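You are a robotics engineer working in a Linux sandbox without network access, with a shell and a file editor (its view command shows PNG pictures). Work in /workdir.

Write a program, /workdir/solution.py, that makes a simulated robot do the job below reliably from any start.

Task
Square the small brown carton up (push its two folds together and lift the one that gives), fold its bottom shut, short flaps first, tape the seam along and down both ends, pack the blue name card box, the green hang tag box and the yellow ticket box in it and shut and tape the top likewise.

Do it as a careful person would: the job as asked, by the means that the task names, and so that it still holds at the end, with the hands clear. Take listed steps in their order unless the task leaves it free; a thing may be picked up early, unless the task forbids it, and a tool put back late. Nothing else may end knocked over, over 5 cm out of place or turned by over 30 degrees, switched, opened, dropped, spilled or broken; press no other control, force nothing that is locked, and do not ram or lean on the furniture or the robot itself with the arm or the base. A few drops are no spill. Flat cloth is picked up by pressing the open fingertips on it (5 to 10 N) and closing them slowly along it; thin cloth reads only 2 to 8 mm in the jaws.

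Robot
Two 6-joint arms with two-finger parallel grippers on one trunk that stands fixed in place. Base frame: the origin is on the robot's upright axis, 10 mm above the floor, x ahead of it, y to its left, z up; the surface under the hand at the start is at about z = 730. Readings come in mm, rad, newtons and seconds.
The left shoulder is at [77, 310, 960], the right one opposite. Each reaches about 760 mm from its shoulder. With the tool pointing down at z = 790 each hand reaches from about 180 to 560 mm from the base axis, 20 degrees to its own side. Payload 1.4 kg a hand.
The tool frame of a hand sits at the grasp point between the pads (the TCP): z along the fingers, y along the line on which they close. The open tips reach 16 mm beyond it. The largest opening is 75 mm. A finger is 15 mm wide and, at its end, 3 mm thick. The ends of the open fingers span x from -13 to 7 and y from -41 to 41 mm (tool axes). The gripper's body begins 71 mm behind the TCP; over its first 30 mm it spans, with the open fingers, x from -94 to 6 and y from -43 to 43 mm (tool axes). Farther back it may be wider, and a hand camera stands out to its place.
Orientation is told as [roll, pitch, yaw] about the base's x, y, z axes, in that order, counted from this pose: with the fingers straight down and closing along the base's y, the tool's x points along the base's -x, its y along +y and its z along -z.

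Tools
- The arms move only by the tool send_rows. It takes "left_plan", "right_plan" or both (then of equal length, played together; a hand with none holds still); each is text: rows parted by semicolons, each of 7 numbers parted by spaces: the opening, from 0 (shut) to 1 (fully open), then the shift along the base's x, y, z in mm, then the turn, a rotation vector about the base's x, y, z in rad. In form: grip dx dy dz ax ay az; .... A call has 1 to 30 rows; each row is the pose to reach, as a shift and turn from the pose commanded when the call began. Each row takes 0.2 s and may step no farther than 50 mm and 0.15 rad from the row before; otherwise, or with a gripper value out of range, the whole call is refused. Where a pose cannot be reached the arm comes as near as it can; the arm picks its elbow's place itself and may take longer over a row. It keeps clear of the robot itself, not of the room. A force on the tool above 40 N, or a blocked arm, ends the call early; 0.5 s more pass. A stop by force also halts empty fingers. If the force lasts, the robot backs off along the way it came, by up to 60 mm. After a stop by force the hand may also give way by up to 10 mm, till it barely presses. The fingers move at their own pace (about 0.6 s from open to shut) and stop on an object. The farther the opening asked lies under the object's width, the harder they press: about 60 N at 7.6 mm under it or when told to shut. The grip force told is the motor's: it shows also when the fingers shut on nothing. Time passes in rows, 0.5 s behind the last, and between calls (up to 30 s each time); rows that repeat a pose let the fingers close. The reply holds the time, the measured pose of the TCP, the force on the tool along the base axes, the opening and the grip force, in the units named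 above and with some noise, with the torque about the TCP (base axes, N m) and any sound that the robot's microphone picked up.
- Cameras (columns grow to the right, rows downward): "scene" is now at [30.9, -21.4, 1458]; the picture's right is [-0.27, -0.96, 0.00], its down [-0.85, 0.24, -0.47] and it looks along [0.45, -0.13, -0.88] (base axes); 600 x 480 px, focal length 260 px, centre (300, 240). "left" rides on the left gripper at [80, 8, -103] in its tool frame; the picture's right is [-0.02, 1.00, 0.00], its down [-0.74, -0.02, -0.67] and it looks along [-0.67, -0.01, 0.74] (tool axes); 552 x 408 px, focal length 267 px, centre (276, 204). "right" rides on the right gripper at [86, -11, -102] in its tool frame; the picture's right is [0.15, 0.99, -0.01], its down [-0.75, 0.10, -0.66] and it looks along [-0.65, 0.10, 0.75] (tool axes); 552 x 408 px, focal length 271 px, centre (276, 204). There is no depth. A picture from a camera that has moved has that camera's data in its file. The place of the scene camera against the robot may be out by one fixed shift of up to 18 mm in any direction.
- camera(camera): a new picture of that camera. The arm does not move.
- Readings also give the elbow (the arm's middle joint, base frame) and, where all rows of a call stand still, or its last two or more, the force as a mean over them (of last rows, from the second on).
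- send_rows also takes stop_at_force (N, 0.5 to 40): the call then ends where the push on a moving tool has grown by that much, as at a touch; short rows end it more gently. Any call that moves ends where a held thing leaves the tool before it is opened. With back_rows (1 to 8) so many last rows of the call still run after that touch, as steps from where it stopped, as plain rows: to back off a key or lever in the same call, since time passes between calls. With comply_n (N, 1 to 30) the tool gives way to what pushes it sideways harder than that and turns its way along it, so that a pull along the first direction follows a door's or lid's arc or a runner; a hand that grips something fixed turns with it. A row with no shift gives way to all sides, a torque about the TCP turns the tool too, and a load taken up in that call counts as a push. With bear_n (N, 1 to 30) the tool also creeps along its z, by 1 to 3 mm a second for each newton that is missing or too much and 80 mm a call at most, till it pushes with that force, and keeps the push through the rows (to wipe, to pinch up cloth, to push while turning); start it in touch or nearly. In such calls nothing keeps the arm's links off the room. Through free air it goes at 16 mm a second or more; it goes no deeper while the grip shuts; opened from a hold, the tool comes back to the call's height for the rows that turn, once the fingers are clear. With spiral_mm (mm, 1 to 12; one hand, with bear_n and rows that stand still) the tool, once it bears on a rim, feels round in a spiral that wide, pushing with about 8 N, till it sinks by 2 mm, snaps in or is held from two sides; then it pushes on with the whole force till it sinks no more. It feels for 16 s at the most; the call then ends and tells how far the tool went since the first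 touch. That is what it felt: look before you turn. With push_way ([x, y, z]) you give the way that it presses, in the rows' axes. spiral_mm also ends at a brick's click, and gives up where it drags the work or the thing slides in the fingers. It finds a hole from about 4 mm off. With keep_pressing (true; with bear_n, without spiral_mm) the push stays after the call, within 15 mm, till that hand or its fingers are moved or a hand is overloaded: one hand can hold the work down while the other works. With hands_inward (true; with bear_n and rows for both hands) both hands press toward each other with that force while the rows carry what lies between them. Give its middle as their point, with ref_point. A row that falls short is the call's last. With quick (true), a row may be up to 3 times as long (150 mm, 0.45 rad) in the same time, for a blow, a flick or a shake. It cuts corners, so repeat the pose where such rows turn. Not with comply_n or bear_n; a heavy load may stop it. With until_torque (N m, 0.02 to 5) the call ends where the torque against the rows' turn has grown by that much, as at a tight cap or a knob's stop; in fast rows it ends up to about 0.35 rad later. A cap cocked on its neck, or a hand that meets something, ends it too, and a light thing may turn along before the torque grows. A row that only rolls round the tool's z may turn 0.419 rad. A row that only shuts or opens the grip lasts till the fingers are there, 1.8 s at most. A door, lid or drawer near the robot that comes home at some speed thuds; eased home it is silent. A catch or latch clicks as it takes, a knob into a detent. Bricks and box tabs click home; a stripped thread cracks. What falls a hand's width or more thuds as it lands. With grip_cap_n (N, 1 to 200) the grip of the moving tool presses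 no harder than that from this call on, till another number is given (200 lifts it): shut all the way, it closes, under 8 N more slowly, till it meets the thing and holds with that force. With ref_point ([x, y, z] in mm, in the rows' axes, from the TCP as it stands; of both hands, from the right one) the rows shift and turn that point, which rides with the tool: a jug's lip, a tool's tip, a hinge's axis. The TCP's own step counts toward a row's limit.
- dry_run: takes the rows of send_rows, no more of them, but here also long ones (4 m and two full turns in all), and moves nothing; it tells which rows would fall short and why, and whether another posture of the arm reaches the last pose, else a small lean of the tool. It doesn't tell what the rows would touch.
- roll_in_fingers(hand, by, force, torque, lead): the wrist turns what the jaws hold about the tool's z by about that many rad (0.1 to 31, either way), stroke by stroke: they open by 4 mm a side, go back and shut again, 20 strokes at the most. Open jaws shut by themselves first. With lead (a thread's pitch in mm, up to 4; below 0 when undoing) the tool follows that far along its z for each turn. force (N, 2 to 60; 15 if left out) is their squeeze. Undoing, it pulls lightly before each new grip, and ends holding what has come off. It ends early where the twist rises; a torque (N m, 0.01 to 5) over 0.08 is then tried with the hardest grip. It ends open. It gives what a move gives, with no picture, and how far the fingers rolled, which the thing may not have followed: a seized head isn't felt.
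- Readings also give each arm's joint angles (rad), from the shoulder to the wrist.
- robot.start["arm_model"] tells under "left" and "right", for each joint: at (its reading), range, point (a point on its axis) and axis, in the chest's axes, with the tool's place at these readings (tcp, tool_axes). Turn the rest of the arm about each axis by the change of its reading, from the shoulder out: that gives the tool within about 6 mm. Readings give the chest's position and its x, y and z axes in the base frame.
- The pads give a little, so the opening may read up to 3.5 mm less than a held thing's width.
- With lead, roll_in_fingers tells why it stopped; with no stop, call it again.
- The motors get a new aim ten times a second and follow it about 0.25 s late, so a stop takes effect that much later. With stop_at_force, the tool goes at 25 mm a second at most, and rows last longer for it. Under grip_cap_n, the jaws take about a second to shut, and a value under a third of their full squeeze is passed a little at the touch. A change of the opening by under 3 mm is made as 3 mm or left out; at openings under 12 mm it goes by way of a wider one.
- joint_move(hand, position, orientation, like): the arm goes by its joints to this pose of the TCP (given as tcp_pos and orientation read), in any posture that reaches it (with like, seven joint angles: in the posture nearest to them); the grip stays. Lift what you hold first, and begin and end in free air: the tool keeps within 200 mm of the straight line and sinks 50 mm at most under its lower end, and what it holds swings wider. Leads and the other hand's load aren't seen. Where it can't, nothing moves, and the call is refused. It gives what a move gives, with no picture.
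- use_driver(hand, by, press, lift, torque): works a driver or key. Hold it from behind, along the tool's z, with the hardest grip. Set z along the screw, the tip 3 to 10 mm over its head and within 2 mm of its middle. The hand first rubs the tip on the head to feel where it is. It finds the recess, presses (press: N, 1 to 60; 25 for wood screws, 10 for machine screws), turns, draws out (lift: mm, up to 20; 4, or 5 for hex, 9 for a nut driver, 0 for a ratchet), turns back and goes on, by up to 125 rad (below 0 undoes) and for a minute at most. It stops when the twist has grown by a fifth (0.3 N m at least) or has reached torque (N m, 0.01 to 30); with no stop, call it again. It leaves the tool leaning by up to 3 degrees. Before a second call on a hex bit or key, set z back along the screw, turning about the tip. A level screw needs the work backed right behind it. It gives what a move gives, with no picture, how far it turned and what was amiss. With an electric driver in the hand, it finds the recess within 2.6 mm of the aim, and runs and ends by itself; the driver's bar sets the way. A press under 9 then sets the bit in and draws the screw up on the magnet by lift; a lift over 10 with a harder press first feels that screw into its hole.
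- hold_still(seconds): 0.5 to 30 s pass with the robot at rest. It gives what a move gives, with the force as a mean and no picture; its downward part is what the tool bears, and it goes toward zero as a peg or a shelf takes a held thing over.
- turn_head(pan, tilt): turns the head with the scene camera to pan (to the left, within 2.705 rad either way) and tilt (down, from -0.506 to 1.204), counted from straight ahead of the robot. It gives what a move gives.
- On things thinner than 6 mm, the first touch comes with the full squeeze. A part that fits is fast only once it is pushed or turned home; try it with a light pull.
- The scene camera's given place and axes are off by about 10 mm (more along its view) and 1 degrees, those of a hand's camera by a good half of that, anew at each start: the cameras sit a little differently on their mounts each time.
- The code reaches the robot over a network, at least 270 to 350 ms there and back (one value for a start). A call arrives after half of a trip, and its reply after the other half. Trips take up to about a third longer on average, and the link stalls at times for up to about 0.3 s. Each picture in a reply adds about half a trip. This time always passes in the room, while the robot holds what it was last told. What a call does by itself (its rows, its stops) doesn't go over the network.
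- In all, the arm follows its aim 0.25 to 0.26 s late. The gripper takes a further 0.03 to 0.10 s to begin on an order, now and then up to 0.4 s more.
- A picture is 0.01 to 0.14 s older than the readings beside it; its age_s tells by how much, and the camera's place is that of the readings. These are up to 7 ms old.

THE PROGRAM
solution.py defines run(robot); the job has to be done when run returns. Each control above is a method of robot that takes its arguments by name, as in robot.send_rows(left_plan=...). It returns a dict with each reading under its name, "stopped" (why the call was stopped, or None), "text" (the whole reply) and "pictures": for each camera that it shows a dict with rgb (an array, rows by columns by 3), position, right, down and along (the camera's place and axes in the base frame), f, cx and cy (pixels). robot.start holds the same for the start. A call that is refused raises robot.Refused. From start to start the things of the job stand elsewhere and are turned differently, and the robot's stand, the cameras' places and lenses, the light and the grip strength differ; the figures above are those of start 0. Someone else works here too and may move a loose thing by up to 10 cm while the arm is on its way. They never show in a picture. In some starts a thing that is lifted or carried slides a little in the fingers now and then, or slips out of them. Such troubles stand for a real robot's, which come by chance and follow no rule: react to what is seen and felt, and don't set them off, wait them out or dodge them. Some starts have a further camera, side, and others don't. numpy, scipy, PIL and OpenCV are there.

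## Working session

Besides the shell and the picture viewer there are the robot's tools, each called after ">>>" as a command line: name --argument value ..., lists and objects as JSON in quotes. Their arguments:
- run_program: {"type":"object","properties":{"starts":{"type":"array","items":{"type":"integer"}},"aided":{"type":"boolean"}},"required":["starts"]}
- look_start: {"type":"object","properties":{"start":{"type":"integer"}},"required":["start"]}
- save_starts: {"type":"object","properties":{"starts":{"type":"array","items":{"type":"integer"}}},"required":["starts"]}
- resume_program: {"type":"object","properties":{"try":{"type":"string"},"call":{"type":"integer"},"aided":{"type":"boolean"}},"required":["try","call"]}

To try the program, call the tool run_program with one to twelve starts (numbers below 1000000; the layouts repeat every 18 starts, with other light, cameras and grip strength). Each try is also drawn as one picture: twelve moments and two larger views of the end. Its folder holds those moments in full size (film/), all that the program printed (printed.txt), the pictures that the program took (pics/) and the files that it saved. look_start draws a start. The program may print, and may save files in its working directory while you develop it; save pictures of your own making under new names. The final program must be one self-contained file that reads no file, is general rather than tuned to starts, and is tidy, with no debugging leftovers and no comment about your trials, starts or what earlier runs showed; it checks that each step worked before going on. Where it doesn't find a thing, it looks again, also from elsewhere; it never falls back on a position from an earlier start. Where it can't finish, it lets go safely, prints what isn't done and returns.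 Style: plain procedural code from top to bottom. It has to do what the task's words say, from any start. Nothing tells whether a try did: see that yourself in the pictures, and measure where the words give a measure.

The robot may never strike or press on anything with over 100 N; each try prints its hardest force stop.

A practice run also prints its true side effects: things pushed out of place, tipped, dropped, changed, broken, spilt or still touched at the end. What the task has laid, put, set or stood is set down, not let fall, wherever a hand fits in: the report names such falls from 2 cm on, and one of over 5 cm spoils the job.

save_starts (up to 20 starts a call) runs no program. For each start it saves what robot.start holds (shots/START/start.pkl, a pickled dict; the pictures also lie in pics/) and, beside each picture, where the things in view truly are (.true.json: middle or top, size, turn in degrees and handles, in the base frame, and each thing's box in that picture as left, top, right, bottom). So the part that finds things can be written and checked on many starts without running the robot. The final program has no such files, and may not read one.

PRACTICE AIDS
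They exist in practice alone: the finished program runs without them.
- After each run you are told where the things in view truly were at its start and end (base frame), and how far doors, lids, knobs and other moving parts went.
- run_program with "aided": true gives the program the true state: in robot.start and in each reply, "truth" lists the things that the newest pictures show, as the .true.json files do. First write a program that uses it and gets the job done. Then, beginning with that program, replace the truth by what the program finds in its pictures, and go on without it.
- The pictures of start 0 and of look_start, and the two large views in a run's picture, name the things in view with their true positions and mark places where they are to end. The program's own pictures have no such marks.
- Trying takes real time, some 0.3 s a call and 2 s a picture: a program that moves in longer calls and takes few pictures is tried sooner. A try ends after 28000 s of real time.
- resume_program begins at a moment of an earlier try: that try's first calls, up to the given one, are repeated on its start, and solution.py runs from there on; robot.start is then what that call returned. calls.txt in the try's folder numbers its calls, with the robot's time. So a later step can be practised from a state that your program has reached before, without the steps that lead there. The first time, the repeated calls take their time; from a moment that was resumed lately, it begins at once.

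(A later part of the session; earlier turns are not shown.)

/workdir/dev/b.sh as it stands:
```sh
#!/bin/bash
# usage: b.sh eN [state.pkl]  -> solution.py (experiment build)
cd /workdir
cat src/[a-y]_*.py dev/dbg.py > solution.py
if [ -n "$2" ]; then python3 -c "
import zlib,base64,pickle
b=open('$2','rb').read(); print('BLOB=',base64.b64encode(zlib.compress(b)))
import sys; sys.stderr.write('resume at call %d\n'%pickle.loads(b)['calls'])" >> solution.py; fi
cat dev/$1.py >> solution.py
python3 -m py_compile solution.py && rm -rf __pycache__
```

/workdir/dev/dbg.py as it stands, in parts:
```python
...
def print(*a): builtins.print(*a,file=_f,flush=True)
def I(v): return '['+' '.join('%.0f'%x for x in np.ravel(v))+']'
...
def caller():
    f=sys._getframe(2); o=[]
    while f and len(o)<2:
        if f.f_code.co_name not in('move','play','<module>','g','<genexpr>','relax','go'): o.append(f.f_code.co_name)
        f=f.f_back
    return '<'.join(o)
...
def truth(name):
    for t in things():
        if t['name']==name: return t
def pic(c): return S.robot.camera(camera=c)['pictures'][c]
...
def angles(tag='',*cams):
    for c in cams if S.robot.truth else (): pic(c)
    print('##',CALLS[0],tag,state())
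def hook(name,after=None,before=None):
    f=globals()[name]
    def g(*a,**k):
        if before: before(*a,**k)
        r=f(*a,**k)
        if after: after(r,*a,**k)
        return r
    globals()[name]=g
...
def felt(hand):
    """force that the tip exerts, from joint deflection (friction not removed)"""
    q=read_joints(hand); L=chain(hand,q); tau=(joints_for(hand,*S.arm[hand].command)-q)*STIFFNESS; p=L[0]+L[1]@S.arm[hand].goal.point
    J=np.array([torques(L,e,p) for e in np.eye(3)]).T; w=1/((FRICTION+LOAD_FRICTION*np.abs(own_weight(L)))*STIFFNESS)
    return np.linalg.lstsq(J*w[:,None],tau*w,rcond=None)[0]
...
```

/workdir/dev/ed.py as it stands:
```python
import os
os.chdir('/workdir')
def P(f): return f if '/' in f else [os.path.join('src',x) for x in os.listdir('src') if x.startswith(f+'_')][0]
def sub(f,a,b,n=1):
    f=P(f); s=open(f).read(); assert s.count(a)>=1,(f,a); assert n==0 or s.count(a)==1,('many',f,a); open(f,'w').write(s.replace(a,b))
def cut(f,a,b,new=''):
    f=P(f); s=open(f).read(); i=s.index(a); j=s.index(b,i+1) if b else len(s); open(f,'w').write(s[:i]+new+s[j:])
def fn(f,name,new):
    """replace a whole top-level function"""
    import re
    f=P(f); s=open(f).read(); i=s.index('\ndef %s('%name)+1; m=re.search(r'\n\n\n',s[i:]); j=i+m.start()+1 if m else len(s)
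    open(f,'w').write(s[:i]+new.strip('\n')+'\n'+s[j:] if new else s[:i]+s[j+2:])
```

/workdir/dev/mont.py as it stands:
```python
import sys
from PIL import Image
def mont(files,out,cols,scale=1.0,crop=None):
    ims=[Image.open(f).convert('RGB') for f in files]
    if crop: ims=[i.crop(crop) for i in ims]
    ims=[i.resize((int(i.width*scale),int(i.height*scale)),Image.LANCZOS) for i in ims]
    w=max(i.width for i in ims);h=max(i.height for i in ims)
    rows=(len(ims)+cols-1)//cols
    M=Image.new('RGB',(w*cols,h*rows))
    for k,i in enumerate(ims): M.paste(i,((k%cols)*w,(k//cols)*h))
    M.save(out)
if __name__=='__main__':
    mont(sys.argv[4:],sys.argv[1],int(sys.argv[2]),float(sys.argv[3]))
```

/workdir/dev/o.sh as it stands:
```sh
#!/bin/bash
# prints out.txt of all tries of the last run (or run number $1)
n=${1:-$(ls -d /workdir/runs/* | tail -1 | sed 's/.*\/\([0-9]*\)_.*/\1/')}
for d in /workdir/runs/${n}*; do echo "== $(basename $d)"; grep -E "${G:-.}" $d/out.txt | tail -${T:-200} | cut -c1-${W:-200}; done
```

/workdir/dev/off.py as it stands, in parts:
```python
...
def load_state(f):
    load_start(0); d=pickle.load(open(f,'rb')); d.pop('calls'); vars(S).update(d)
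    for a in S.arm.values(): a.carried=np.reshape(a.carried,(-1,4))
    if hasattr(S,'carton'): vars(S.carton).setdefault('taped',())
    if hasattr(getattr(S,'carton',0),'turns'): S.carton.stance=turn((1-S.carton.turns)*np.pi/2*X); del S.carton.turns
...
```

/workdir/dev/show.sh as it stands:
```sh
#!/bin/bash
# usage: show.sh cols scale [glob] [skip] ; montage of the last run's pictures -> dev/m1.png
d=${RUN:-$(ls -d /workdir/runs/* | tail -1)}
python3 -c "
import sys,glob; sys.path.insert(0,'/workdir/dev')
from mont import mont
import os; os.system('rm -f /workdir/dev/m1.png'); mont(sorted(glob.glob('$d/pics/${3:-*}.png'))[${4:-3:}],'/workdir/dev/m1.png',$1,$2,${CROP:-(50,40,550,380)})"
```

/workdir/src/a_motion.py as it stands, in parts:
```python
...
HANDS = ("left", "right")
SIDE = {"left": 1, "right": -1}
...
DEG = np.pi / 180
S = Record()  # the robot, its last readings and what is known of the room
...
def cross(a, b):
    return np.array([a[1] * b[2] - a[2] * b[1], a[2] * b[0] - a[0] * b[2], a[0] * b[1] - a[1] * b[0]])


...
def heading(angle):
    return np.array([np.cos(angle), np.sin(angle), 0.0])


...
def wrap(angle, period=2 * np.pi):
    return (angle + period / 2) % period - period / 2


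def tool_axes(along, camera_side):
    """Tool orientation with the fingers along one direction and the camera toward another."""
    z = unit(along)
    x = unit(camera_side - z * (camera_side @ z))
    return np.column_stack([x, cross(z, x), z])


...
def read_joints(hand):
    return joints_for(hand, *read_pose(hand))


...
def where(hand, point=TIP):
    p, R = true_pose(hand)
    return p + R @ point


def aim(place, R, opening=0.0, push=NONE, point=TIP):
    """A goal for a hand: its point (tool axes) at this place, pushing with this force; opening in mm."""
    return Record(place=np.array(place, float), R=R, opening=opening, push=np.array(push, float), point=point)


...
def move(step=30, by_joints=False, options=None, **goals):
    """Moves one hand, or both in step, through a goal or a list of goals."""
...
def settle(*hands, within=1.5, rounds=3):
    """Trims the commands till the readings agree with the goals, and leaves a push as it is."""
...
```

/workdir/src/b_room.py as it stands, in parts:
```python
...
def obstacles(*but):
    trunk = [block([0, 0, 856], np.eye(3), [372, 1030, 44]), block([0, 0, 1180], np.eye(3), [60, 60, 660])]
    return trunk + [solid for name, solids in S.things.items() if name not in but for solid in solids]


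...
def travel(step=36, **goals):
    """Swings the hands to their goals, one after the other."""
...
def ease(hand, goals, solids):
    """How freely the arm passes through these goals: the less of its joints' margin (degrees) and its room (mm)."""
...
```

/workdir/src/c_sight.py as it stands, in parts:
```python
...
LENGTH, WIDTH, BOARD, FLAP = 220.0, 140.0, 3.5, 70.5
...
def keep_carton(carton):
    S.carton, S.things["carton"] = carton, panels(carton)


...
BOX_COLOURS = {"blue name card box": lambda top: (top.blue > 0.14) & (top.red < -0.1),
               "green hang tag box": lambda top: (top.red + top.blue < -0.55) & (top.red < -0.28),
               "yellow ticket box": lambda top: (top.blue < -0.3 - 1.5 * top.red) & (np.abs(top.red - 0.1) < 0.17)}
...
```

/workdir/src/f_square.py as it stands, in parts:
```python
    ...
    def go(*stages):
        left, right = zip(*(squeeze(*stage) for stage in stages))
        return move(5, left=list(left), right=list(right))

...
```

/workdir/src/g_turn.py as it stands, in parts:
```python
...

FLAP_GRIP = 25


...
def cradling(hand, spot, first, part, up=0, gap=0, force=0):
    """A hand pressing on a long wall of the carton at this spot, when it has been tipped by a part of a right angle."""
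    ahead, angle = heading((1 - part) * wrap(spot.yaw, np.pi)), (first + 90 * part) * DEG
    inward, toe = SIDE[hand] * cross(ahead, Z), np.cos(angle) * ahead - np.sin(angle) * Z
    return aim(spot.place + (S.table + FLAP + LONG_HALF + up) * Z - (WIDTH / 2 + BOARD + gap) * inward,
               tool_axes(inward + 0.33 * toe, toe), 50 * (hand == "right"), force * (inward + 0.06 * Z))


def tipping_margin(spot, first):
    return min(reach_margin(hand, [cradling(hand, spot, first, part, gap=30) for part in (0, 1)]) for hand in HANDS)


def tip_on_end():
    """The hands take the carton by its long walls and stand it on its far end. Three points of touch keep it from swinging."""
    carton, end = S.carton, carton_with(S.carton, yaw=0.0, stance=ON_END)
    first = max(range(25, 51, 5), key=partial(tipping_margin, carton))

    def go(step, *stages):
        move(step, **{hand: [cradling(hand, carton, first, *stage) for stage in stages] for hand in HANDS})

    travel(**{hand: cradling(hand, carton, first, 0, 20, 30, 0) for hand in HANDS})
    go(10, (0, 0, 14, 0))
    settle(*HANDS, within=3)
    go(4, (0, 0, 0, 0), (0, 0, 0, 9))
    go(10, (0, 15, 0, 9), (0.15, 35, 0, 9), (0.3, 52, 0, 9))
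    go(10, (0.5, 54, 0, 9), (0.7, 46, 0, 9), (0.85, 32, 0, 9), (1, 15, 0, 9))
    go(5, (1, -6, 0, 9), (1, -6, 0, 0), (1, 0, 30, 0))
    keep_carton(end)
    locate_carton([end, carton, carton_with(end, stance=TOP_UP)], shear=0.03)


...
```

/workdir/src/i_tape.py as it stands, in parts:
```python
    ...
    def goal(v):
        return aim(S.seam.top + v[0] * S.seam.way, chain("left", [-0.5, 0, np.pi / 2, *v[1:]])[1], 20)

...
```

```bash
cd /workdir && cat src/e_boxes.py src/j_pack.py; for s in 55 62; do echo == $s; cut -c1-230 runs/079_start$s/out.txt; done; sed -n '/^STEP 11/,$p' runs/079_start58/out.txt | head -8; sed -n '/^STEP 11/,$p' runs/079_start60/out.txt | head -12; python3 - <<'EOF'
import cv2,glob,numpy as np
fs=sorted(glob.glob('/workdir/runs/079_*/ends_*.png')); print(fs)
cv2.imwrite('/workdir/dev/m1.png',cv2.resize(np.vstack([cv2.imread(f)[50:250] for f in fs]),None,fx=0.7,fy=0.7,interpolation=cv2.INTER_AREA))
EOF
```

```text
# ---------------------------------------------------------------- handling the boxes

BOX_GRIP, BOX_WEIGHT = 20, 1.8


def box_grasps(box):
    """Ways to take a box across its width, the upright ones first."""
    return [aim(np.r_[box.middle[:2], S.table + 19], tool_axes(np.sin(tilt) * side - np.cos(tilt) * Z, side), OPEN,
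                point=np.array([0, 0, 6.0]))
            for tilt in np.array([0, -10, 10, -20, 20, -30]) * DEG for side in (box.R[:, 0], -box.R[:, 0])]


def carried_to(goal, solid, middle, R):
    """The goal that goes along when the solid is put at this middle with these axes."""
    change = R @ solid.R.T
    return changed(goal, place=middle + change @ (goal.place - solid.middle), R=change @ goal.R)


def take_up(hand, weight, middle, places, radii):
    """From now on the arm bears this weight and keeps these balls clear too."""
    p, R = true_pose(hand)
    S.arm[hand].load, S.arm[hand].carried = (weight, (middle - p) @ R), np.c_[(places - p) @ R, radii]


def let_go(hand):
    S.arm[hand].load, S.arm[hand].carried = (0.0, NONE), np.zeros((0, 4))


def drag_box(name, spot):
    """Drags a box some way toward the spot, the fingertips on its lid."""
    box, solids = S.things[name][0], obstacles(name)

    def cost(shift):
        room = min(distances(box.middle + np.outer([0.5, 1], shift), solid).min() for solid in solids)
        return np.linalg.norm(box.middle + shift - spot.middle) - 2 * min(room, 60)

    shift = min((length * heading(angle * DEG) for length in (70, 110) for angle in range(0, 360, 15)), key=cost)
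    top, way = box.middle + box.half[2] * Z - 8 * unit(shift), unit(shift)
    leans = [tool_axes(np.sin(tilt * DEG) * toward - np.cos(tilt * DEG) * Z, side * toward) for tilt in range(15, 66, 10)
             for side in (-1, 1) for toward in map(heading, np.arange(0, 360, 15) * DEG)]
    above, touch, end = easiest("left", ([aim(top + step, R, 20) for step in (30 * Z, NONE, shift)] for R in leans), name)
    travel(left=above)
    settle("left", within=2)
    move(8, left=[touch, changed(touch, push=-9 * Z), changed(end, push=3 * way - 9 * Z), end, changed(end, 30 * Z)])
    S.things[name] = [block(box.middle + shift, box.R, 2 * box.half)]


def holds_box():
    return S.now["left_width"] > 45


def take_box(name, grasp):
    """Lifts the box and tells whether the hand has it."""
    travel(left=changed(grasp, 70 * Z))
    if not still_there(name):
        return False
    move(12, left=changed(grasp, 30 * Z))
    settle("left", within=1.5)
    move(8, left=grasp)
    move(options=dict(grip_cap_n=BOX_GRIP), left=[changed(grasp, opening=0)] * 7)
    box = S.things.pop(name)[0]
    take_up("left", BOX_WEIGHT, box.middle, corners(box), np.zeros(8))
    move(15, left=changed(grasp, 70 * Z, opening=0))
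    if not holds_box():
        drop_grip("left")
    return holds_box()


def drop_grip(hand):
    let_go(hand)
    move(**{hand: changed(S.arm[hand].goal, opening=30)})


def free_place(name):
    """The nearest place for a box that is within easy reach and out of the way."""
    box, shoulder = S.things[name][0], np.array([60, 300, S.table + 15])
    places = np.c_[MAP[::4, ::4].reshape(-1, 2), np.full(MAP[::4, ::4, 0].size, shoulder[2])]
    radius = np.linalg.norm(places - shoulder, axis=1)
    ends = places + np.array([-22, 22])[:, None, None] * (places - shoulder) / radius[:, None]
    room = np.min([distances(ends, solid) - 72 for solid in obstacles(name)]
                  + [distances(ends, solid) - 42 for solid in S.zone] + [inland(ends) - 48], axis=(0, 1))
    room = np.min([room, radius - 260, 520 - radius, places[:, 0] - 290], axis=0)
    place = places[np.argmin(np.linalg.norm(places - box.middle, axis=1) - 20 * np.minimum(room, 0))]
    return block(np.r_[place[:2], box.middle[2]], turn(bearing(place - shoulder) * Z), 2 * box.half)


def move_box(name):
    """Puts a box in a free place, or draws it nearer if it is out of reach."""
    box, spot = S.things[name][0], free_place(name)
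    plans = [[changed(g, 70 * Z), g, changed(put, 70 * Z), put] for g in box_grasps(box) for half in (0, np.pi)
             for put in [carried_to(g, box, spot.middle, spot.R @ turn(half * Z))]]
    _, grasp, over, put = plan = easiest("left", plans, name)
    if ease("left", plan, obstacles(*BOX_COLOURS)) < 5:
        return drag_box(name, spot)
    if take_box(name, grasp):
        travel(25, left=changed(over, opening=0))
        if not (holds_box() and move(10, left=changed(put, -Z, opening=0)) or holds_box()):
            return drop_grip("left")
        let_go("left")
        move(15, left=[put, put, put, over])
        S.things[name] = [spot]


def clear_boxes():
    """Moves the boxes out of the zone in which the carton is handled."""
    for attempt in range(10):
        names = [name for name in BOX_COLOURS for box in S.things[name]
                 if min(distances(np.vstack([corners(box), box.middle]), solid).min() for solid in S.zone) < 0]
        if not names:
            return
        name = max(names, key=lambda name: S.things[name][0].middle[1])
        look_over(name)
        move_box(name)
        look_round(*BOX_COLOURS)

# ---------------------------------------------------------------- packing

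# Two boxes lie lengthwise along the long walls and the third across them, all in the middle: so the short flaps
# can still be folded past level.
FLOOR = 2 * BOARD


def way_in(number, foot):
    """The goals by which a box, with its foot at this point of the tool, goes from above the carton to its place."""
    ahead = heading(wrap(S.carton.yaw + np.pi / 2, np.pi))
    wall = (WIDTH - S.now["left_width"]) / 2
    if number == 2:
        stops = [(-12, up, 0) for up in (195, 140, 100, BOX_SIZE[2] + 20, BOX_SIZE[2] - 2)]
    else:
        stops = [(side * aside, up, side * tilt) for side in [(1, -1)[number]]
                 for aside, up, tilt in ((0, 195, 0), (0, 140, 0), (0, 100, 0), (wall, 50, 14), (wall, 4, 14))]
    goals, body = [], np.array([0, 0, -90.0])
    for aside, up, tilt in stops:
        R = tool_axes(np.sin(tilt * DEG) * ahead - np.cos(tilt * DEG) * Z, -ahead if number == 2 else cross(Z, ahead))
        place = S.carton.place + aside * ahead + (S.table + FLOOR + up) * Z + R @ (body - foot)
        swung = [aim(place + R_ @ (foot - body), R_, point=foot)
                 for swing in range(0, 1 + int(up / 6), 3) for R_ in [turn(-swing * DEG * ahead) @ R]]
        goals.append(max(swung, key=lambda goal: min(5 * DEG, reach_margin("left", [goal]))))
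    return goals


def pack_box(number, name):
    box, point = look_over(name), np.array([-22.0 * (number == 2), 0, 31])
    plan = easiest("left", ([aim(np.r_[box.middle[:2], S.table + up], tool_axes(-Z, side * box.R[:, 0]), OPEN, point=point)
                             for up in (70, 0)] for side in (1, -1)), name)
    if ease("left", plan, obstacles(name)) < 4:
        return move_box(name)
    if not take_box(name, plan[1]):
        return False
    foot = S.arm["left"].load[1] * [1, 0, 1] + box.half[2] * Z
    over, *inside, put = way_in(number, foot)
    travel(25, left=over)
    if not holds_box():
        drop_grip("left")
        return True
    settle("left", within=2)
    move(10, left=inside)
    settle("left", within=1.5)
    move(6, left=put)
    let_go("left")
    opening = S.now["left_width"] + 9
    move(8, left=[put] + [changed(goal, opening=opening) for goal in (put, put, put, *inside[::-1], over)])
    return True


def seen_inside(views, name):
    mouth = block(S.carton.place + (S.table + 160) * Z, turn(S.carton.yaw * Z), [LENGTH - 20, WIDTH - 20, 0])
    return max(np.vdot(silhouette(view, [mouth]), BOX_COLOURS[name](colours(view.rgb))) for view in views) > 150


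def pack(name):
    for attempt in range(9):
        if pack_box(list(BOX_COLOURS).index(name), name) and seen_inside(inspect_carton("left"), name):
            return
    raise Failed(f"the {name} does not get into the carton")
== 55
STEP 0 finding the things call 0 t 0.0 cpu 0
CAL 0.49 table 735.9 [-2 -3 -4 17 10 40][-3 -3 1] [0 -1 1 14 12 -25][0 -2 7]
STEP 1 making room call 38 t 84.0 cpu 7
T [464 -12] [-9 2]
T [447 49] [-6 0]
  meas 40 l blue ok 0.91 [660 185] 39 off [-14 -1] 1 t0
   easiest move_box<clear_boxes left -21
DRAG 40 blue name card box [660 185] [566 240]
SEARCH 47
  meas 57 l blue NO 0.14 [632 243] 0 off [3 11] -36 t90
FAILED 61 Failed('the blue name card box is not found') search:1113<look_round:1120<clear_boxes:1275<make_room:1335<steps:2205<main:2290<run:2215
## 64 crash  C[417 -110 733] y-74 t0 sh=2
== 62
STEP 0 finding the things call 0 t 0.0 cpu 0
CAL 0.53 table 738.6 [5 1 1 2 -5 31][2 3 4] [-4 -1 1 -30 24 12][-7 0 4]
STEP 1 making room call 38 t 85.0 cpu 6
T [394 -41] [-7 19]
T [411 -83] [-25 15]
  meas 41 l green ok 0.80 [435 105] 95 off [-1 7] -0 t0
  meas 43 l green ok 0.77 [435 109] 95 off [-1 11] -0 t0
TAKE 49 green True 59.6
STEP 2 laying the flat carton ready call 54 t 130.4 cpu 11
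SEE 55 LYING [381 -169] yaw -82 sh 2 0.72  | C[371 -106 740] y-82 t0 sh=2
SEE 63 LYING [393 -144] yaw -102 sh 2 0.71  | C[406 -81 740] y-101 t0 sh=2
STEP 3 squaring the carton up call 63 t 157.8 cpu 11
RAISE_FOLD 63
NOTE 81 raise_fold<square_up ['stopped in row 20 (right hand): the held thing left the tool; '] [3 21 109 40 39 17]
FAILED 84 Failed('the carton is not as it should be') locate_carton:1148<square_up:1422<steps:2205<main:2290<run:2215
## 87 crash  sh=2
STEP 11 packing the yellow ticket box call 432 t 1103.8 cpu 39
  meas 434 l yellow ok 0.68 [480 81] 120 off [132 -191] -55 t0
   easiest pack_box<pack left -27
   easiest move_box<pack_box left -6
DRAG 434 yellow ticket box [480 81] [482 276]
   easiest drag_box<move_box left -1
RELAX 436 left travel<drag_box
RELAX 438 left travel<drag_box
STEP 11 packing the yellow ticket box call 373 t 958.3 cpu 29
  meas 375 l yellow ok 0.66 [578 299] 1 off [-3 -0] 1 t0
   easiest pack_box<pack left -12
  meas 377 l yellow ok 0.86 [577 300] 1 off [-4 1] 1 t0
TAKE 383 yellow True 55.2
  meas 388 l yellow ok 0.79 [578 296] -0 off [-3 -2] -0 t0
   easiest pack_box<pack left -12
  meas 390 l yellow ok 0.81 [577 299] -0 off [-4 1] -0 t0
TAKE 397 yellow True 55.0
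  meas 402 l yellow ok 0.67 [577 297] 0 off [-3 -2] 0 t0
   easiest pack_box<pack left -11
  meas 404 l yellow ok 0.95 [577 300] 0 off [-3 1] 0 t0
['/workdir/runs/079_start56/ends_321.png', '/workdir/runs/079_start56/ends_606.png', '/workdir/runs/079_start57/ends_341.png', '/workdir/runs/079_start58/ends_299.png', '/workdir/runs/079_start60/ends_293.png']
```

View /workdir/dev/m1.png

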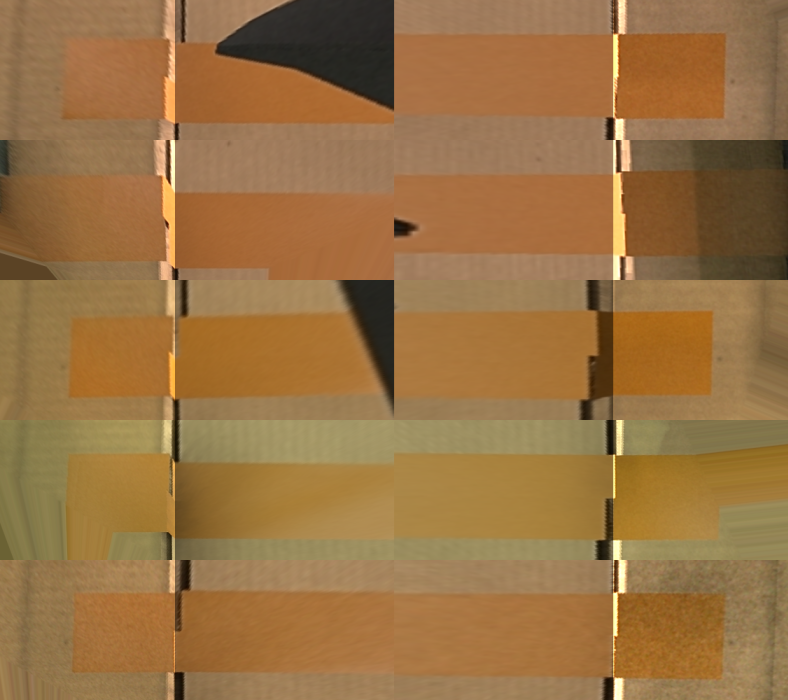

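```bash
cd /workdir && python3 - <<'EOF'
import cv2,glob,numpy as np
ims=[]
for s in (57,62,55):
    fs=sorted(glob.glob(f'/workdir/runs/079_start{s}/pics/*scene.png')); ims.append(cv2.imread(fs[-1])[60:360,130:530])
cv2.imwrite('/workdir/dev/m1.png',np.hstack(ims))
EOF
sed -n '342,356p' runs/079_start57/calls.txt | cut -c1-150
```

```text
342 829.1 s send_rows
343 836.2 s send_rows
344 837.8 s send_rows
345 844.6 s send_rows
346 846.1 s send_rows
347 847.9 s send_rows
348 850.5 s send_rows
349 856.4 s send_rows
350 863.2 s send_rows
351 865.1 s send_rows
352 871.0 s send_rows
353 877.8 s send_rows
354 884.5 s send_rows
355 884.8 s camera
356 886.0 s camera
```

View /workdir/dev/m1.png

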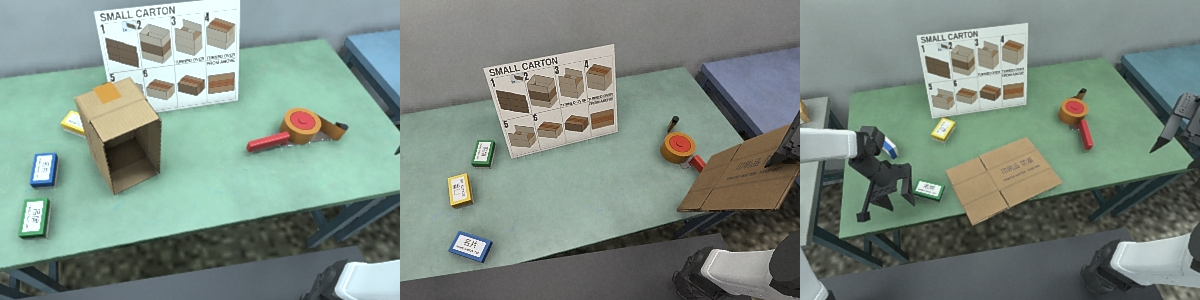

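```bash
cd /workdir
cat > dev/e41.py <<'EOF'
def rel():
    c=truth('small brown carton'); w=truth('small brown carton back wall')
    return ' '.join(I(where(h)-S.arm[h].goal.place)+I(felt(h)) for h in HANDS)
def main(robot):
    _move=move
    def mv(step=30,by_joints=False,options=None,**goals):
        if 'tip_on_end' in caller() and len(goals)==2:
            for a,b in zip(goals['left'],goals['right']):
                r=_move(step,left=a,right=b); angles(I(a.place)+I(b.place)+' '+rel(),'scene')
            return r
        return _move(step,by_joints,options,**goals)
    globals()['move']=mv
    print(S.carton.place,S.carton.yaw/DEG,S.table,[(f,tipping_margin(S.carton,f)/DEG) for f in range(25,51,5)])
    tip_on_end()
EOF
dev/b.sh e41 runs/079_start57/state_08.pkl
```

```text
resume at call 342
```

>>> resume_program --try "079_start57" --call 342 --aided true

```text
start 57: the program ran to its end; ended at 896 s after 33 calls; force stops 0; side effects: none; picture: runs/080_start57/film.png
truly, at the start (base frame, mm): small brown carton middle [438.0, -60.0, 740.0], turned 18.0 degrees; blue name card box middle [524.0, 152.0, 756.0], turned 93.0 degrees; small brown carton inside top [450.0, -98.0, 812.0], turned 18.0 degrees; green hang tag box middle [353.0, 124.0, 756.0], turned 104.0 degrees; yellow ticket box middle [678.0, 163.0, 756.0], turned -123.0 degrees; small brown carton left wall middle [400.0, -73.0, 747.0], turned to 2.0 degrees (shut 90.0, open 0.0); small brown carton front top flap middle [413.0, 17.0, 740.0], turned to 0.0 degrees (shut 90.0, open 0.0); small brown carton left top flap middle [376.0, 1.0, 747.0], turned to 0.0 degrees (shut 90.0, open 0.0); small brown carton left bottom flap middle [424.0, -146.0,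 747.0], turned to 0.0 degrees (shut 90.0, open 0.0); small brown carton front bottom flap middle [463.0, -138.0, 740.0], turned to 0.0 degrees (shut 90.0, open 0.0); small brown carton back top flap middle [546.0, 60.0, 749.0], turned to 0.0 degrees (shut 90.0, open 0.0); small brown carton back wall middle [571.0, -17.0, 749.0], turned to 178.0 degrees (shut 90.0, open 0.0); small brown carton back bottom flap middle [596.0, -95.0, 749.0], turned to 0.0 degrees (shut 90.0, open 0.0)
truly, at the end (base frame, mm): small brown carton middle [541.0, -58.0, 852.0], turned 92.0 degrees; blue name card box middle [521.0, 262.0, 756.0], turned 176.0 degrees; green hang tag box middle [376.0, 276.0, 756.0], turned 177.0 degrees; yellow ticket box middle [678.0, 163.0, 756.0], turned -123.0 degrees; red tape gun middle [551.0, -473.0, 767.0], turned -81.0 degrees
truly, parts that move: small brown carton left wall turns from 90 (shut) to 0 (open) degrees: 2 at the start, 2 to 135 on the way, 87.4 at the end; small brown carton front top flap turns from 90 (shut) to 0 (open) degrees: 0 at the start, -2.2 to 3.8 on the way, 1.4 at the end; small brown carton left top flap turns from 90 (shut) to 0 (open) degrees: 0 at the start, -0.1 to 0.4 on the way, 0.1 at the end; small brown carton left bottom flap turns from 90 (shut) to 0 (open) degrees: 0 at the start, 0 to 157.7 on the way, 90 at the end; small brown carton front bottom flap turns from 90 (shut) to 0 (open) degrees: 0 at the start, -5.3 to 90.3 on the way, 90.2 at the end; small brown carton back top flap turns from 90 (shut) to 0 (open) degrees: 0 at the start, -1.6 to 4 on the way, 1.5 at the end; small brown carton back wall turns from 90 (shut) to 0 (open) degrees: 178 at the start, 45 to 178 on the way, 92.6 at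 the end; small brown carton back bottom flap turns from 90 (shut) to 0 (open) degrees: 0 at the start, -4.6 to 90.4 on the way, 90.3 at the end
```

```bash
cd /workdir && dev/o.sh; CROP="(100,70,400,300)" dev/show.sh 4 1 "*scene" "3:15"
```

```text
== 080_start57
[428.12   8.7    0.  ] -2.2078292503189108 740.8071488161083 [(25, np.float64(5.861400756935062)), (30, np.float64(13.067742953876786)), (35, np.float64(12.620129167090203)), (40, np.float64(12.080310
TIP_ON_END 342
## 348 [431 96 857][425 -79 857] [-1 -0 -1][2 -2 0] [-1 -0 -0][2 2 -0] C[428 -61 855] y-1 t90 sh=88
## 350 [431 82 857][425 -65 857] [-0 2 -1][2 -3 -0] [-1 -1 -1][2 3 -0] C[429 -62 855] y-1 t90 sh=88
## 352 [431 82 857][425 -65 857] [0 -1 2][1 -10 0] [-2 1 0][3 11 -1] C[430 -62 855] y-2 t90 sh=88
## 354 [431 82 872][425 -65 872] [-3 -2 2][-0 -9 0] [-1 -1 -3][0 9 -0] C[431 -63 867] y0 t88 sh=88
## 356 [431 82 892][426 -65 892] [-5 -6 7][-0 -7 -0] [2 -4 -7][-3 7 3] C[435 -66 884] y4 t85 sh=88
## 358 [430 82 909][426 -65 909] [-2 -5 9][-1 -7 -0] [-0 -4 -9][-2 7 4] C[434 -66 900] y5 t84 sh=88
## 360 [430 82 911][427 -65 911] [-0 -4 7][-2 -7 -0] [0 -3 -7][-2 7 3] C[432 -64 896] y8 t82 sh=88
## 362 [429 82 903][427 -65 903] [0 -3 6][-0 -8 1] [-1 1 -0][-1 7 2] C[523 -59 853] y128 t87 bt=3 ft=3 rt=3 sh=88
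## 364 [429 82 889][428 -65 889] [1 -5 16][-0 -8 -1] [-2 1 0][-1 7 1] C[526 -60 852] y91 t87 bt=3 ft=3 rt=3 sh=88
## 366 [428 82 872][428 -65 872] [4 -6 33][1 -10 -5] [1 0 13][-0 9 -0] C[533 -59 852] y92 t87 bt=3 ft=3 rt=3 sh=87 sh=88
## 368 [428 82 851][428 -65 851] [4 -7 52][2 -13 -9] [1 1 32][2 13 -4] C[533 -60 852] y88 t87 bt=3 ft=3 rt=3 sh=87
## 370 [428 82 851][428 -65 851] [-1 2 3][1 -2 -2] [-1 -1 0][-0 1 -1] C[541 -58 852] y91 t87 sh=87
## 372 [428 112 857][428 -95 857] [-1 -2 0][-0 2 1] [-1 1 -1][0 -1 -0] C[541 -58 852] y92 t87 sh=87
SEE 375 ON_END [532 5] yaw -0 sh 89 0.40  | C[541 -58 852] y92 t87
```

View /workdir/dev/m1.png

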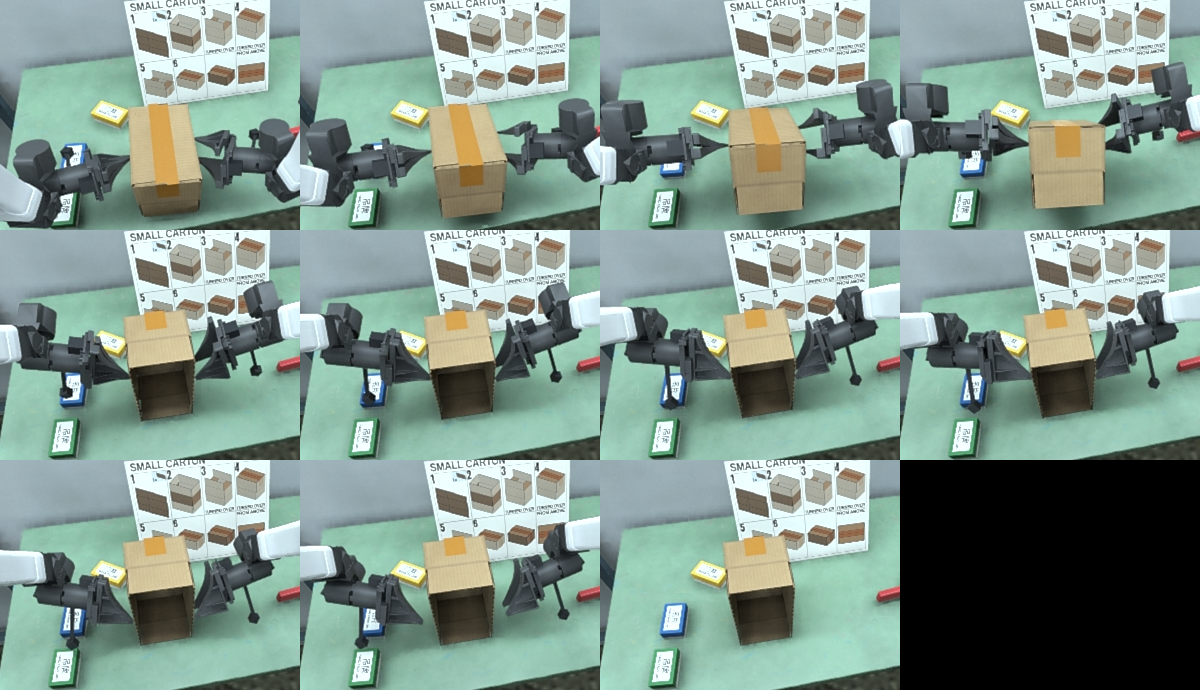

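```bash
cd /workdir && cat > /tmp/ed3.py <<'EOF'
exec(open('/workdir/dev/ed.py').read())
cut('g','    go(4, (0, 0, 0, 0), (0, 0, 0, 9))','    keep_carton(end)','''    go(4, (0, 0, 0, 0), (0, 0, 0, CRADLING_FORCE))
    for part, up in ((0, 15), (0.1, 42), (0.3, 66), (0.5, 72), (0.7, 62), (0.9, 38), (1, 15)):
        go(10, (part, up, 0, CRADLING_FORCE))
        settle(*HANDS, within=4, rounds=2)
    go(5, (1, -6, 0, CRADLING_FORCE), (1, -6, 0, 0), (1, 0, 30, 0))
''')
sub('g','FLAP_GRIP = 25\n','FLAP_GRIP, CRADLING_FORCE = 25, 7\n')
EOF
python3 /tmp/ed3.py; cat > dev/e41.py <<'EOF'
def rel(): return ' '.join(I(where(h)-S.arm[h].goal.place)+I(felt(h)) for h in HANDS)
def main(robot):
    def _(r,*a,**k): pic('scene'); w=truth('small brown carton back wall'); angles(I(S.arm['left'].goal.place)+rel()+(I(w['centre']) if w else ''))
    hook('settle',_,lambda *a,**k: print('      pre',rel()))
    tip_on_end()
EOF
dev/b.sh e41 runs/079_start57/state_08.pkl
```

```text
resume at call 342
```

>>> resume_program --try "079_start57" --call 342 --aided true

```text
start 57: the program ran to its end; ended at 899 s after 33 calls; force stops 0; side effects: none; picture: runs/081_start57/film.png
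truly, at the start (base frame, mm): small brown carton middle [438.0, -60.0, 740.0], turned 18.0 degrees; blue name card box middle [524.0, 152.0, 756.0], turned 93.0 degrees; small brown carton inside top [450.0, -98.0, 812.0], turned 18.0 degrees; green hang tag box middle [353.0, 124.0, 756.0], turned 104.0 degrees; yellow ticket box middle [678.0, 163.0, 756.0], turned -123.0 degrees; small brown carton left wall middle [400.0, -73.0, 747.0], turned to 2.0 degrees (shut 90.0, open 0.0); small brown carton front top flap middle [413.0, 17.0, 740.0], turned to 0.0 degrees (shut 90.0, open 0.0); small brown carton left top flap middle [376.0, 1.0, 747.0], turned to 0.0 degrees (shut 90.0, open 0.0); small brown carton left bottom flap middle [424.0, -146.0, 747.0], turned to 0.0 degrees (shut 90.0, open 0.0); small brown carton front bottom flap middle [463.0, -138.0, 740.0], turned to 0.0 degrees (shut 90.0, open 0.0); small brown carton back top flap middle [546.0, 60.0, 749.0], turned to 0.0 degrees (shut 90.0, open 0.0); small brown carton back wall middle [571.0, -17.0, 749.0], turned to 178.0 degrees (shut 90.0, open 0.0); small brown carton back bottom flap middle [596.0, -95.0, 749.0], turned to 0.0 degrees (shut 90.0, open 0.0)
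truly, at the end (base frame, mm): small brown carton middle [616.0, 12.0, 852.0], turned 137.0 degrees; blue name card box middle [521.0, 262.0, 756.0], turned 176.0 degrees; green hang tag box middle [376.0, 276.0, 756.0], turned 177.0 degrees; yellow ticket box middle [678.0, 163.0, 756.0], turned -123.0 degrees; red tape gun middle [551.0, -473.0, 767.0], turned -81.0 degrees
truly, parts that move: small brown carton left wall turns from 90 (shut) to 0 (open) degrees: 2 at the start, 2 to 87.7 on the way, 87.7 at the end; small brown carton front top flap turns from 90 (shut) to 0 (open) degrees: 0 at the start, 0 to 5.3 on the way, 0.3 at the end; small brown carton left top flap turns from 90 (shut) to 0 (open) degrees: 0 at the start, 0 to 0.1 on the way, 0.1 at the end; small brown carton left bottom flap turns from 90 (shut) to 0 (open) degrees: 0 at the start, 0 to 90.3 on the way, 90 at the end; small brown carton front bottom flap turns from 90 (shut) to 0 (open) degrees: 0 at the start, 0 to 90.3 on the way, 90.2 at the end; small brown carton back top flap turns from 90 (shut) to 0 (open) degrees: 0 at the start, 0 to 9.3 on the way, 0.8 at the end; small brown carton back wall turns from 90 (shut) to 0 (open) degrees: 178 at the start, 92.3 to 178 on the way, 92.3 at the end; small brown carton back bottom flap turns from 90 (shut) to 0 (open) degrees: 0 at the start, 0 to 90.4 on the way, 90.3 at the end
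```

```bash
cd /workdir && dev/o.sh; CROP="(100,70,400,300)" dev/show.sh 4 1 "*scene" "1:9"
```

```text
== 081_start57
TIP_ON_END 342
      pre [-1 0 -2][1 -2 0] [-1 0 -1][1 1 -0]
## 348 [431 96 857][-1 0 -2][1 -2 0] [-1 0 -1][1 1 -0][437 82 855] C[428 -61 855] y-1 t90 sh=88
      pre [-0 0 0][0 -8 -0] [-0 0 -3][-0 6 -1]
## 351 [431 82 872][-0 0 0][0 -8 -0] [-0 0 -3][-0 6 -1][439 82 869] C[431 -62 867] y-1 t89 sh=88
      pre [-3 -2 2][-1 -7 -0] [1 -2 -5][-2 5 2]
## 354 [431 82 899][-3 -2 2][-1 -7 -0] [-0 -2 -4][-2 5 3][436 80 897] C[431 -64 893] y1 t88 sh=88
      pre [-0 -2 5][-2 -5 1] [-1 -3 -5][-2 5 3]
## 357 [430 82 923][1 -2 4][-1 -7 -0] [-0 -2 -2][-1 5 3][439 80 922] C[432 -64 921] y0 t89 sh=88
      pre [0 1 -2][-2 -6 1] [1 -0 4][-1 5 1]
## 359 [430 82 929][0 1 -2][-2 -6 1] [1 -0 4][-1 5 1][446 80 920] C[435 -63 935] y-7 t94 sh=88
      pre [-6 -6 5][0 -5 1] [7 3 10][-2 3 1]
## 363 [429 82 919][-6 -9 3][1 -3 0] [-2 7 5][-1 4 0][498 117 852] C[606 23 852] y139 t88 sh=88
      pre [-3 -18 12][-0 1 1] [-12 18 10][-0 -2 1]
## 367 [428 82 895][-5 -18 16][1 0 1] [-7 19 13][0 -1 1][498 117 852] C[606 23 852] y139 t88 sh=88
      pre [-4 -19 15][-1 2 1] [-7 19 12][1 -1 1]
## 371 [428 82 872][-5 -19 11][-0 1 1] [-6 19 13][0 -1 1][511 111 852] C[616 12 852] y137 t88 sh=88
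SEE 375 ON_END [554 60] yaw 45 sh 87 0.40  | C[616 12 852] y137 t88
```

```bash
cd /workdir && cat > dev/e42.py <<'EOF'
def rel(): return ' '.join(I(where(h)-S.arm[h].goal.place)+I(felt(h))+I(read_joints(h)/DEG)+I((read_joints(h)-S.arm[h].wanted)[3:]/DEG) for h in HANDS)
def main(robot):
    carton=S.carton; first=30
    def go(step, *stages): move(step, **{hand: [cradling(hand, carton, first, *stage) for stage in stages] for hand in HANDS})
    travel(**{hand: cradling(hand, carton, first, 0, 20, 30, 0) for hand in HANDS})
    go(10, (0, 0, 14, 0)); settle(*HANDS, within=3)
    go(4, (0, 0, 0, 0), (0, 0, 0, 7))
    for part, up in ((0, 15), (0.1, 42), (0.3, 66), (0.4,70),(0.45,72),(0.5, 72), (0.53,71),(0.56,70),(0.59,69),(0.62,68),(0.66,65),(0.7, 62)):
        go(10, (part, up, 0, 7)); settle(*HANDS, within=4, rounds=2)
        if part>0.25: pic('left'); pic('right')
        pic('scene'); w=truth('small brown carton back wall'); angles(str(part)+rel()+(I(w['centre']) if w else ''))
EOF
dev/b.sh e42 runs/079_start57/state_08.pkl
```

```text
resume at call 342
```

>>> resume_program --try "079_start57" --call 342 --aided true

```text
start 57: the program ran to its end; ended at 905 s after 71 calls; force stops 0; side effects: none; picture: runs/082_start57/film.png
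truly, at the start (base frame, mm): small brown carton middle [438.0, -60.0, 740.0], turned 18.0 degrees; blue name card box middle [524.0, 152.0, 756.0], turned 93.0 degrees; small brown carton inside top [450.0, -98.0, 812.0], turned 18.0 degrees; green hang tag box middle [353.0, 124.0, 756.0], turned 104.0 degrees; yellow ticket box middle [678.0, 163.0, 756.0], turned -123.0 degrees; small brown carton left wall middle [400.0, -73.0, 747.0], turned to 2.0 degrees (shut 90.0, open 0.0); small brown carton front top flap middle [413.0, 17.0, 740.0], turned to 0.0 degrees (shut 90.0, open 0.0); small brown carton left top flap middle [376.0, 1.0, 747.0], turned to 0.0 degrees (shut 90.0, open 0.0); small brown carton left bottom flap middle [424.0, -146.0, 747.0], turned to 0.0 degrees (shut 90.0, open 0.0); small brown carton front bottom flap middle [463.0, -138.0, 740.0], turned to 0.0 degrees (shut 90.0, open 0.0); small brown carton back top flap middle [546.0, 60.0, 749.0], turned to 0.0 degrees (shut 90.0, open 0.0); small brown carton back wall middle [571.0, -17.0, 749.0], turned to 178.0 degrees (shut 90.0, open 0.0); small brown carton back bottom flap middle [596.0, -95.0, 749.0], turned to 0.0 degrees (shut 90.0, open 0.0)
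truly, at the end (base frame, mm): small brown carton middle [344.0, -47.0, 855.0], turned -8.0 degrees; blue name card box middle [521.0, 262.0, 756.0], turned 176.0 degrees; small brown carton inside top [354.0, 24.0, 895.0], turned -8.0 degrees; green hang tag box middle [376.0, 276.0, 756.0], turned 177.0 degrees; yellow ticket box middle [678.0, 163.0, 756.0], turned -123.0 degrees; small brown carton back bottom flap middle [365.0, 59.0, 900.0], turned to 90.3 degrees (shut 90.0, open 0.0); small brown carton back wall middle [370.0, 94.0, 855.0], turned to 92.6 degrees (shut 90.0, open 0.0); small brown carton front bottom flap middle [349.0, -12.0, 901.0], turned to 90.2 degrees (shut 90.0, open 0.0); small brown carton right wall middle [468.0, 8.0, 855.0], turned to 87.4 degrees (shut 90.0, open 0.0); small brown carton left bottom flap middle [281.0, 32.0, 897.0], turned to 90.0 degrees (shut 90.0, open 0.0); small brown carton left wall middle [246.0, 39.0, 855.0], turned to 87.4 degrees (shut 90.0, open 0.0); small brown carton left top flap middle [246.0, 39.0, 778.0], turned to 0.1 degrees (shut 90.0, open 0.0); leaflet middle [811.0, -146.0, 871.0], turned -87.0 degrees
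truly, parts that move: small brown carton left wall turns from 90 (shut) to 0 (open) degrees: 2 at the start, 2 to 87.5 on the way, 87.4 at the end; small brown carton front top flap turns from 90 (shut) to 0 (open) degrees: 0 at the start, 0 to 1.3 on the way, 1.3 at the end; small brown carton left top flap turns from 90 (shut) to 0 (open) degrees: 0 at the start, 0 to 0.1 on the way, 0.1 at the end; small brown carton left bottom flap turns from 90 (shut) to 0 (open) degrees: 0 at the start, 0 to 90.3 on the way, 90 at the end; small brown carton front bottom flap turns from 90 (shut) to 0 (open) degrees: 0 at the start, 0 to 90.3 on the way, 90.2 at the end; small brown carton back top flap turns from 90 (shut) to 0 (open) degrees: 0 at the start, 0 to 0.5 on the way, 0.5 at the end; small brown carton back wall turns from 90 (shut) to 0 (open) degrees: 178 at the start, 92.5 to 178 on the way, 92.6 at the end; small brown carton back bottom flap turns from 90 (shut) to 0 (open) degrees: 0 at the start, 0 to 90.4 on the way, 90.3 at the end
```

```bash
cd /workdir && dev/o.sh; CROP="(100,70,400,300)" dev/show.sh 5 0.85 "*scene" "2:12"
```

```text
== 082_start57
## 350 0[0 0 0][0 -8 0][-12 30 148 -71 -62 79][1 0 -0] [-0 0 -3][0 7 -0][15 33 147 -74 56 -71][-0 -0 0][440 82 869] C[431 -62 867] y-1 t89 sh=88
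## 354 0.1[-2 -3 3][-1 -6 0][-12 18 145 -52 -64 77][-1 -1 0] [0 -3 -3][-2 5 3][14 21 145 -53 57 -68][1 -1 -0][436 79 898] C[432 -65 894] y1 t88 sh=88
## 360 0.3[0 -1 3][1 -8 -1][-11 11 134 -20 -65 71][0 -0 0] [-2 -2 -3][-1 5 3][13 13 134 -25 62 -60][0 -0 0][439 80 921] C[431 -64 921] y0 t89 sh=88
## 365 0.4[1 -0 -0][-2 -5 1][-11 12 129 -9 -65 69][-1 0 0] [-3 -1 -3][1 6 2][12 14 128 -12 64 -58][1 0 -0][439 80 921] C[431 -63 926] y-2 t91 sh=88
## 371 0.45[-2 0 -2][-1 -6 3][-11 13 124 -1 -66 68][1 0 0] [1 -1 3][1 8 -0][12 15 124 -7 65 -57][1 0 -0][446 80 921] C[435 -63 934] y-5 t94 sh=88
## 377 0.5[-12 -17 11][0 -1 1][-12 14 121 3 -71 67][-0 -4 0] [-5 15 14][-0 0 1][13 16 120 -3 69 -55][-2 3 0][370 94 855] C[344 -47 855] y-8 t90 sh=87
## 383 0.53[-10 -18 12][0 0 1][-12 15 119 5 -71 66][-1 -4 1] [-8 16 12][-0 0 -1][13 17 119 -1 70 -55][-2 3 -0][370 94 855] C[344 -47 855] y-8 t90 sh=87
## 389 0.56[-11 -19 13][-1 1 1][-12 16 118 8 -71 65][-1 -4 -0] [-7 17 12][0 -0 0][13 18 116 3 70 -54][-1 3 -0][370 94 855] C[344 -47 855] y-8 t90 sh=87
## 395 0.59[-9 -19 14][-0 1 1][-12 17 116 10 -72 64][-1 -4 -0] [-8 17 11][-1 -1 1][13 19 115 6 71 -54][-2 3 0][370 94 855] C[344 -47 855] y-8 t90 sh=87
## 401 0.62[-11 -18 11][0 1 1][-12 19 114 13 -72 64][-1 -4 0] [-8 18 13][-0 -1 1][13 21 113 9 72 -53][-1 3 0][370 94 855] C[344 -47 855] y-8 t90 sh=87
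## 407 0.66[-9 -19 14][1 1 2][-12 21 111 18 -73 64][-1 -4 1] [-9 17 10][0 -1 0][13 22 110 12 73 -53][-2 3 0][370 94 855] C[344 -47 855] y-8 t90 sh=87
## 413 0.7[-9 -19 14][1 1 0][-12 22 109 21 -73 63][-1 -4 -1] [-9 18 12][-0 -1 1][13 24 107 17 74 -53][-1 4 0][370 94 855] C[344 -47 855] y-8 t90 sh=87
```

View /workdir/dev/m1.png

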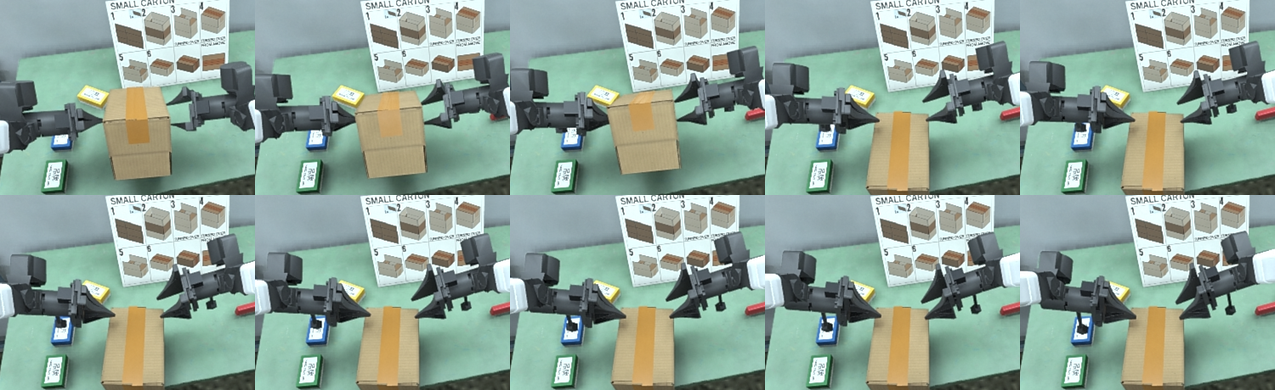

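```bash
cd /workdir && cat > /tmp/g2.py <<'EOF'
exec(open('/workdir/dev/off.py').read())
def cr(hand, spot, first, sweep, cam, toe_k, off, part, gap=0):
    ahead, angle, tipped = heading((1 - part) * wrap(spot.yaw, np.pi)), (first + sweep * part) * DEG, part*np.pi/2
    inward = SIDE[hand] * cross(ahead, Z)
    toe, camera = (np.cos(a) * ahead - np.sin(a) * Z for a in (angle, angle + cam * DEG))
    h=(113+off)*np.sin(tipped)+110*np.cos(tipped)
    return aim(spot.place - off*(1-part)*ahead + (S.table + h) * Z - (WIDTH / 2 + BOARD + gap) * inward, tool_axes(inward + toe_k * toe, camera))
for s in (54,55,56,57,60,62):
    load_state(f'/workdir/runs/079_start{s}/state_02.pkl' if s!=55 else f'/workdir/runs/079_start{s}/state_crash.pkl')
    spot=S.taping[0]; solids=obstacles('carton',*BOX_COLOURS); o=[]
    for cam,toe_k,sweep in ((90,.33,90),(125,.33,90),(90,.6,90),(125,.6,90),(90,.6,45),(125,.6,45),(110,.6,0)):
        def e(first): return min(ease(h,[cr(h,spot,first,sweep,cam,toe_k,45,p,g) for p,g in ((0,30),(0,0),(.5,0),(1,0),(1,30))],solids) for h in HANDS)
        f=max(range(20,111,10),key=e); o.append('%d:%.0f'%(f,e(f)))
    print(s,spot.place[:2].round(),o)
EOF
python3 /tmp/g2.py
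```

```text
54 [448.  17.] ['30:8', '30:10', '20:1', '30:4', '50:26', '50:25', '90:28']
55 [464. -12.] ['30:6', '30:10', '20:-0', '30:1', '50:27', '50:26', '90:28']
56 [395.  51.] ['30:5', '30:8', '30:5', '30:8', '60:21', '60:23', '90:28']
57 [425.  31.] ['30:11', '30:10', '30:7', '30:10', '50:28', '60:27', '80:30']
60 [397.  39.] ['30:10', '30:10', '30:8', '30:10', '60:24', '60:24', '90:30']
62 [394. -41.] ['30:4', '30:7', '30:2', '30:5', '60:19', '60:18', '80:31']
```

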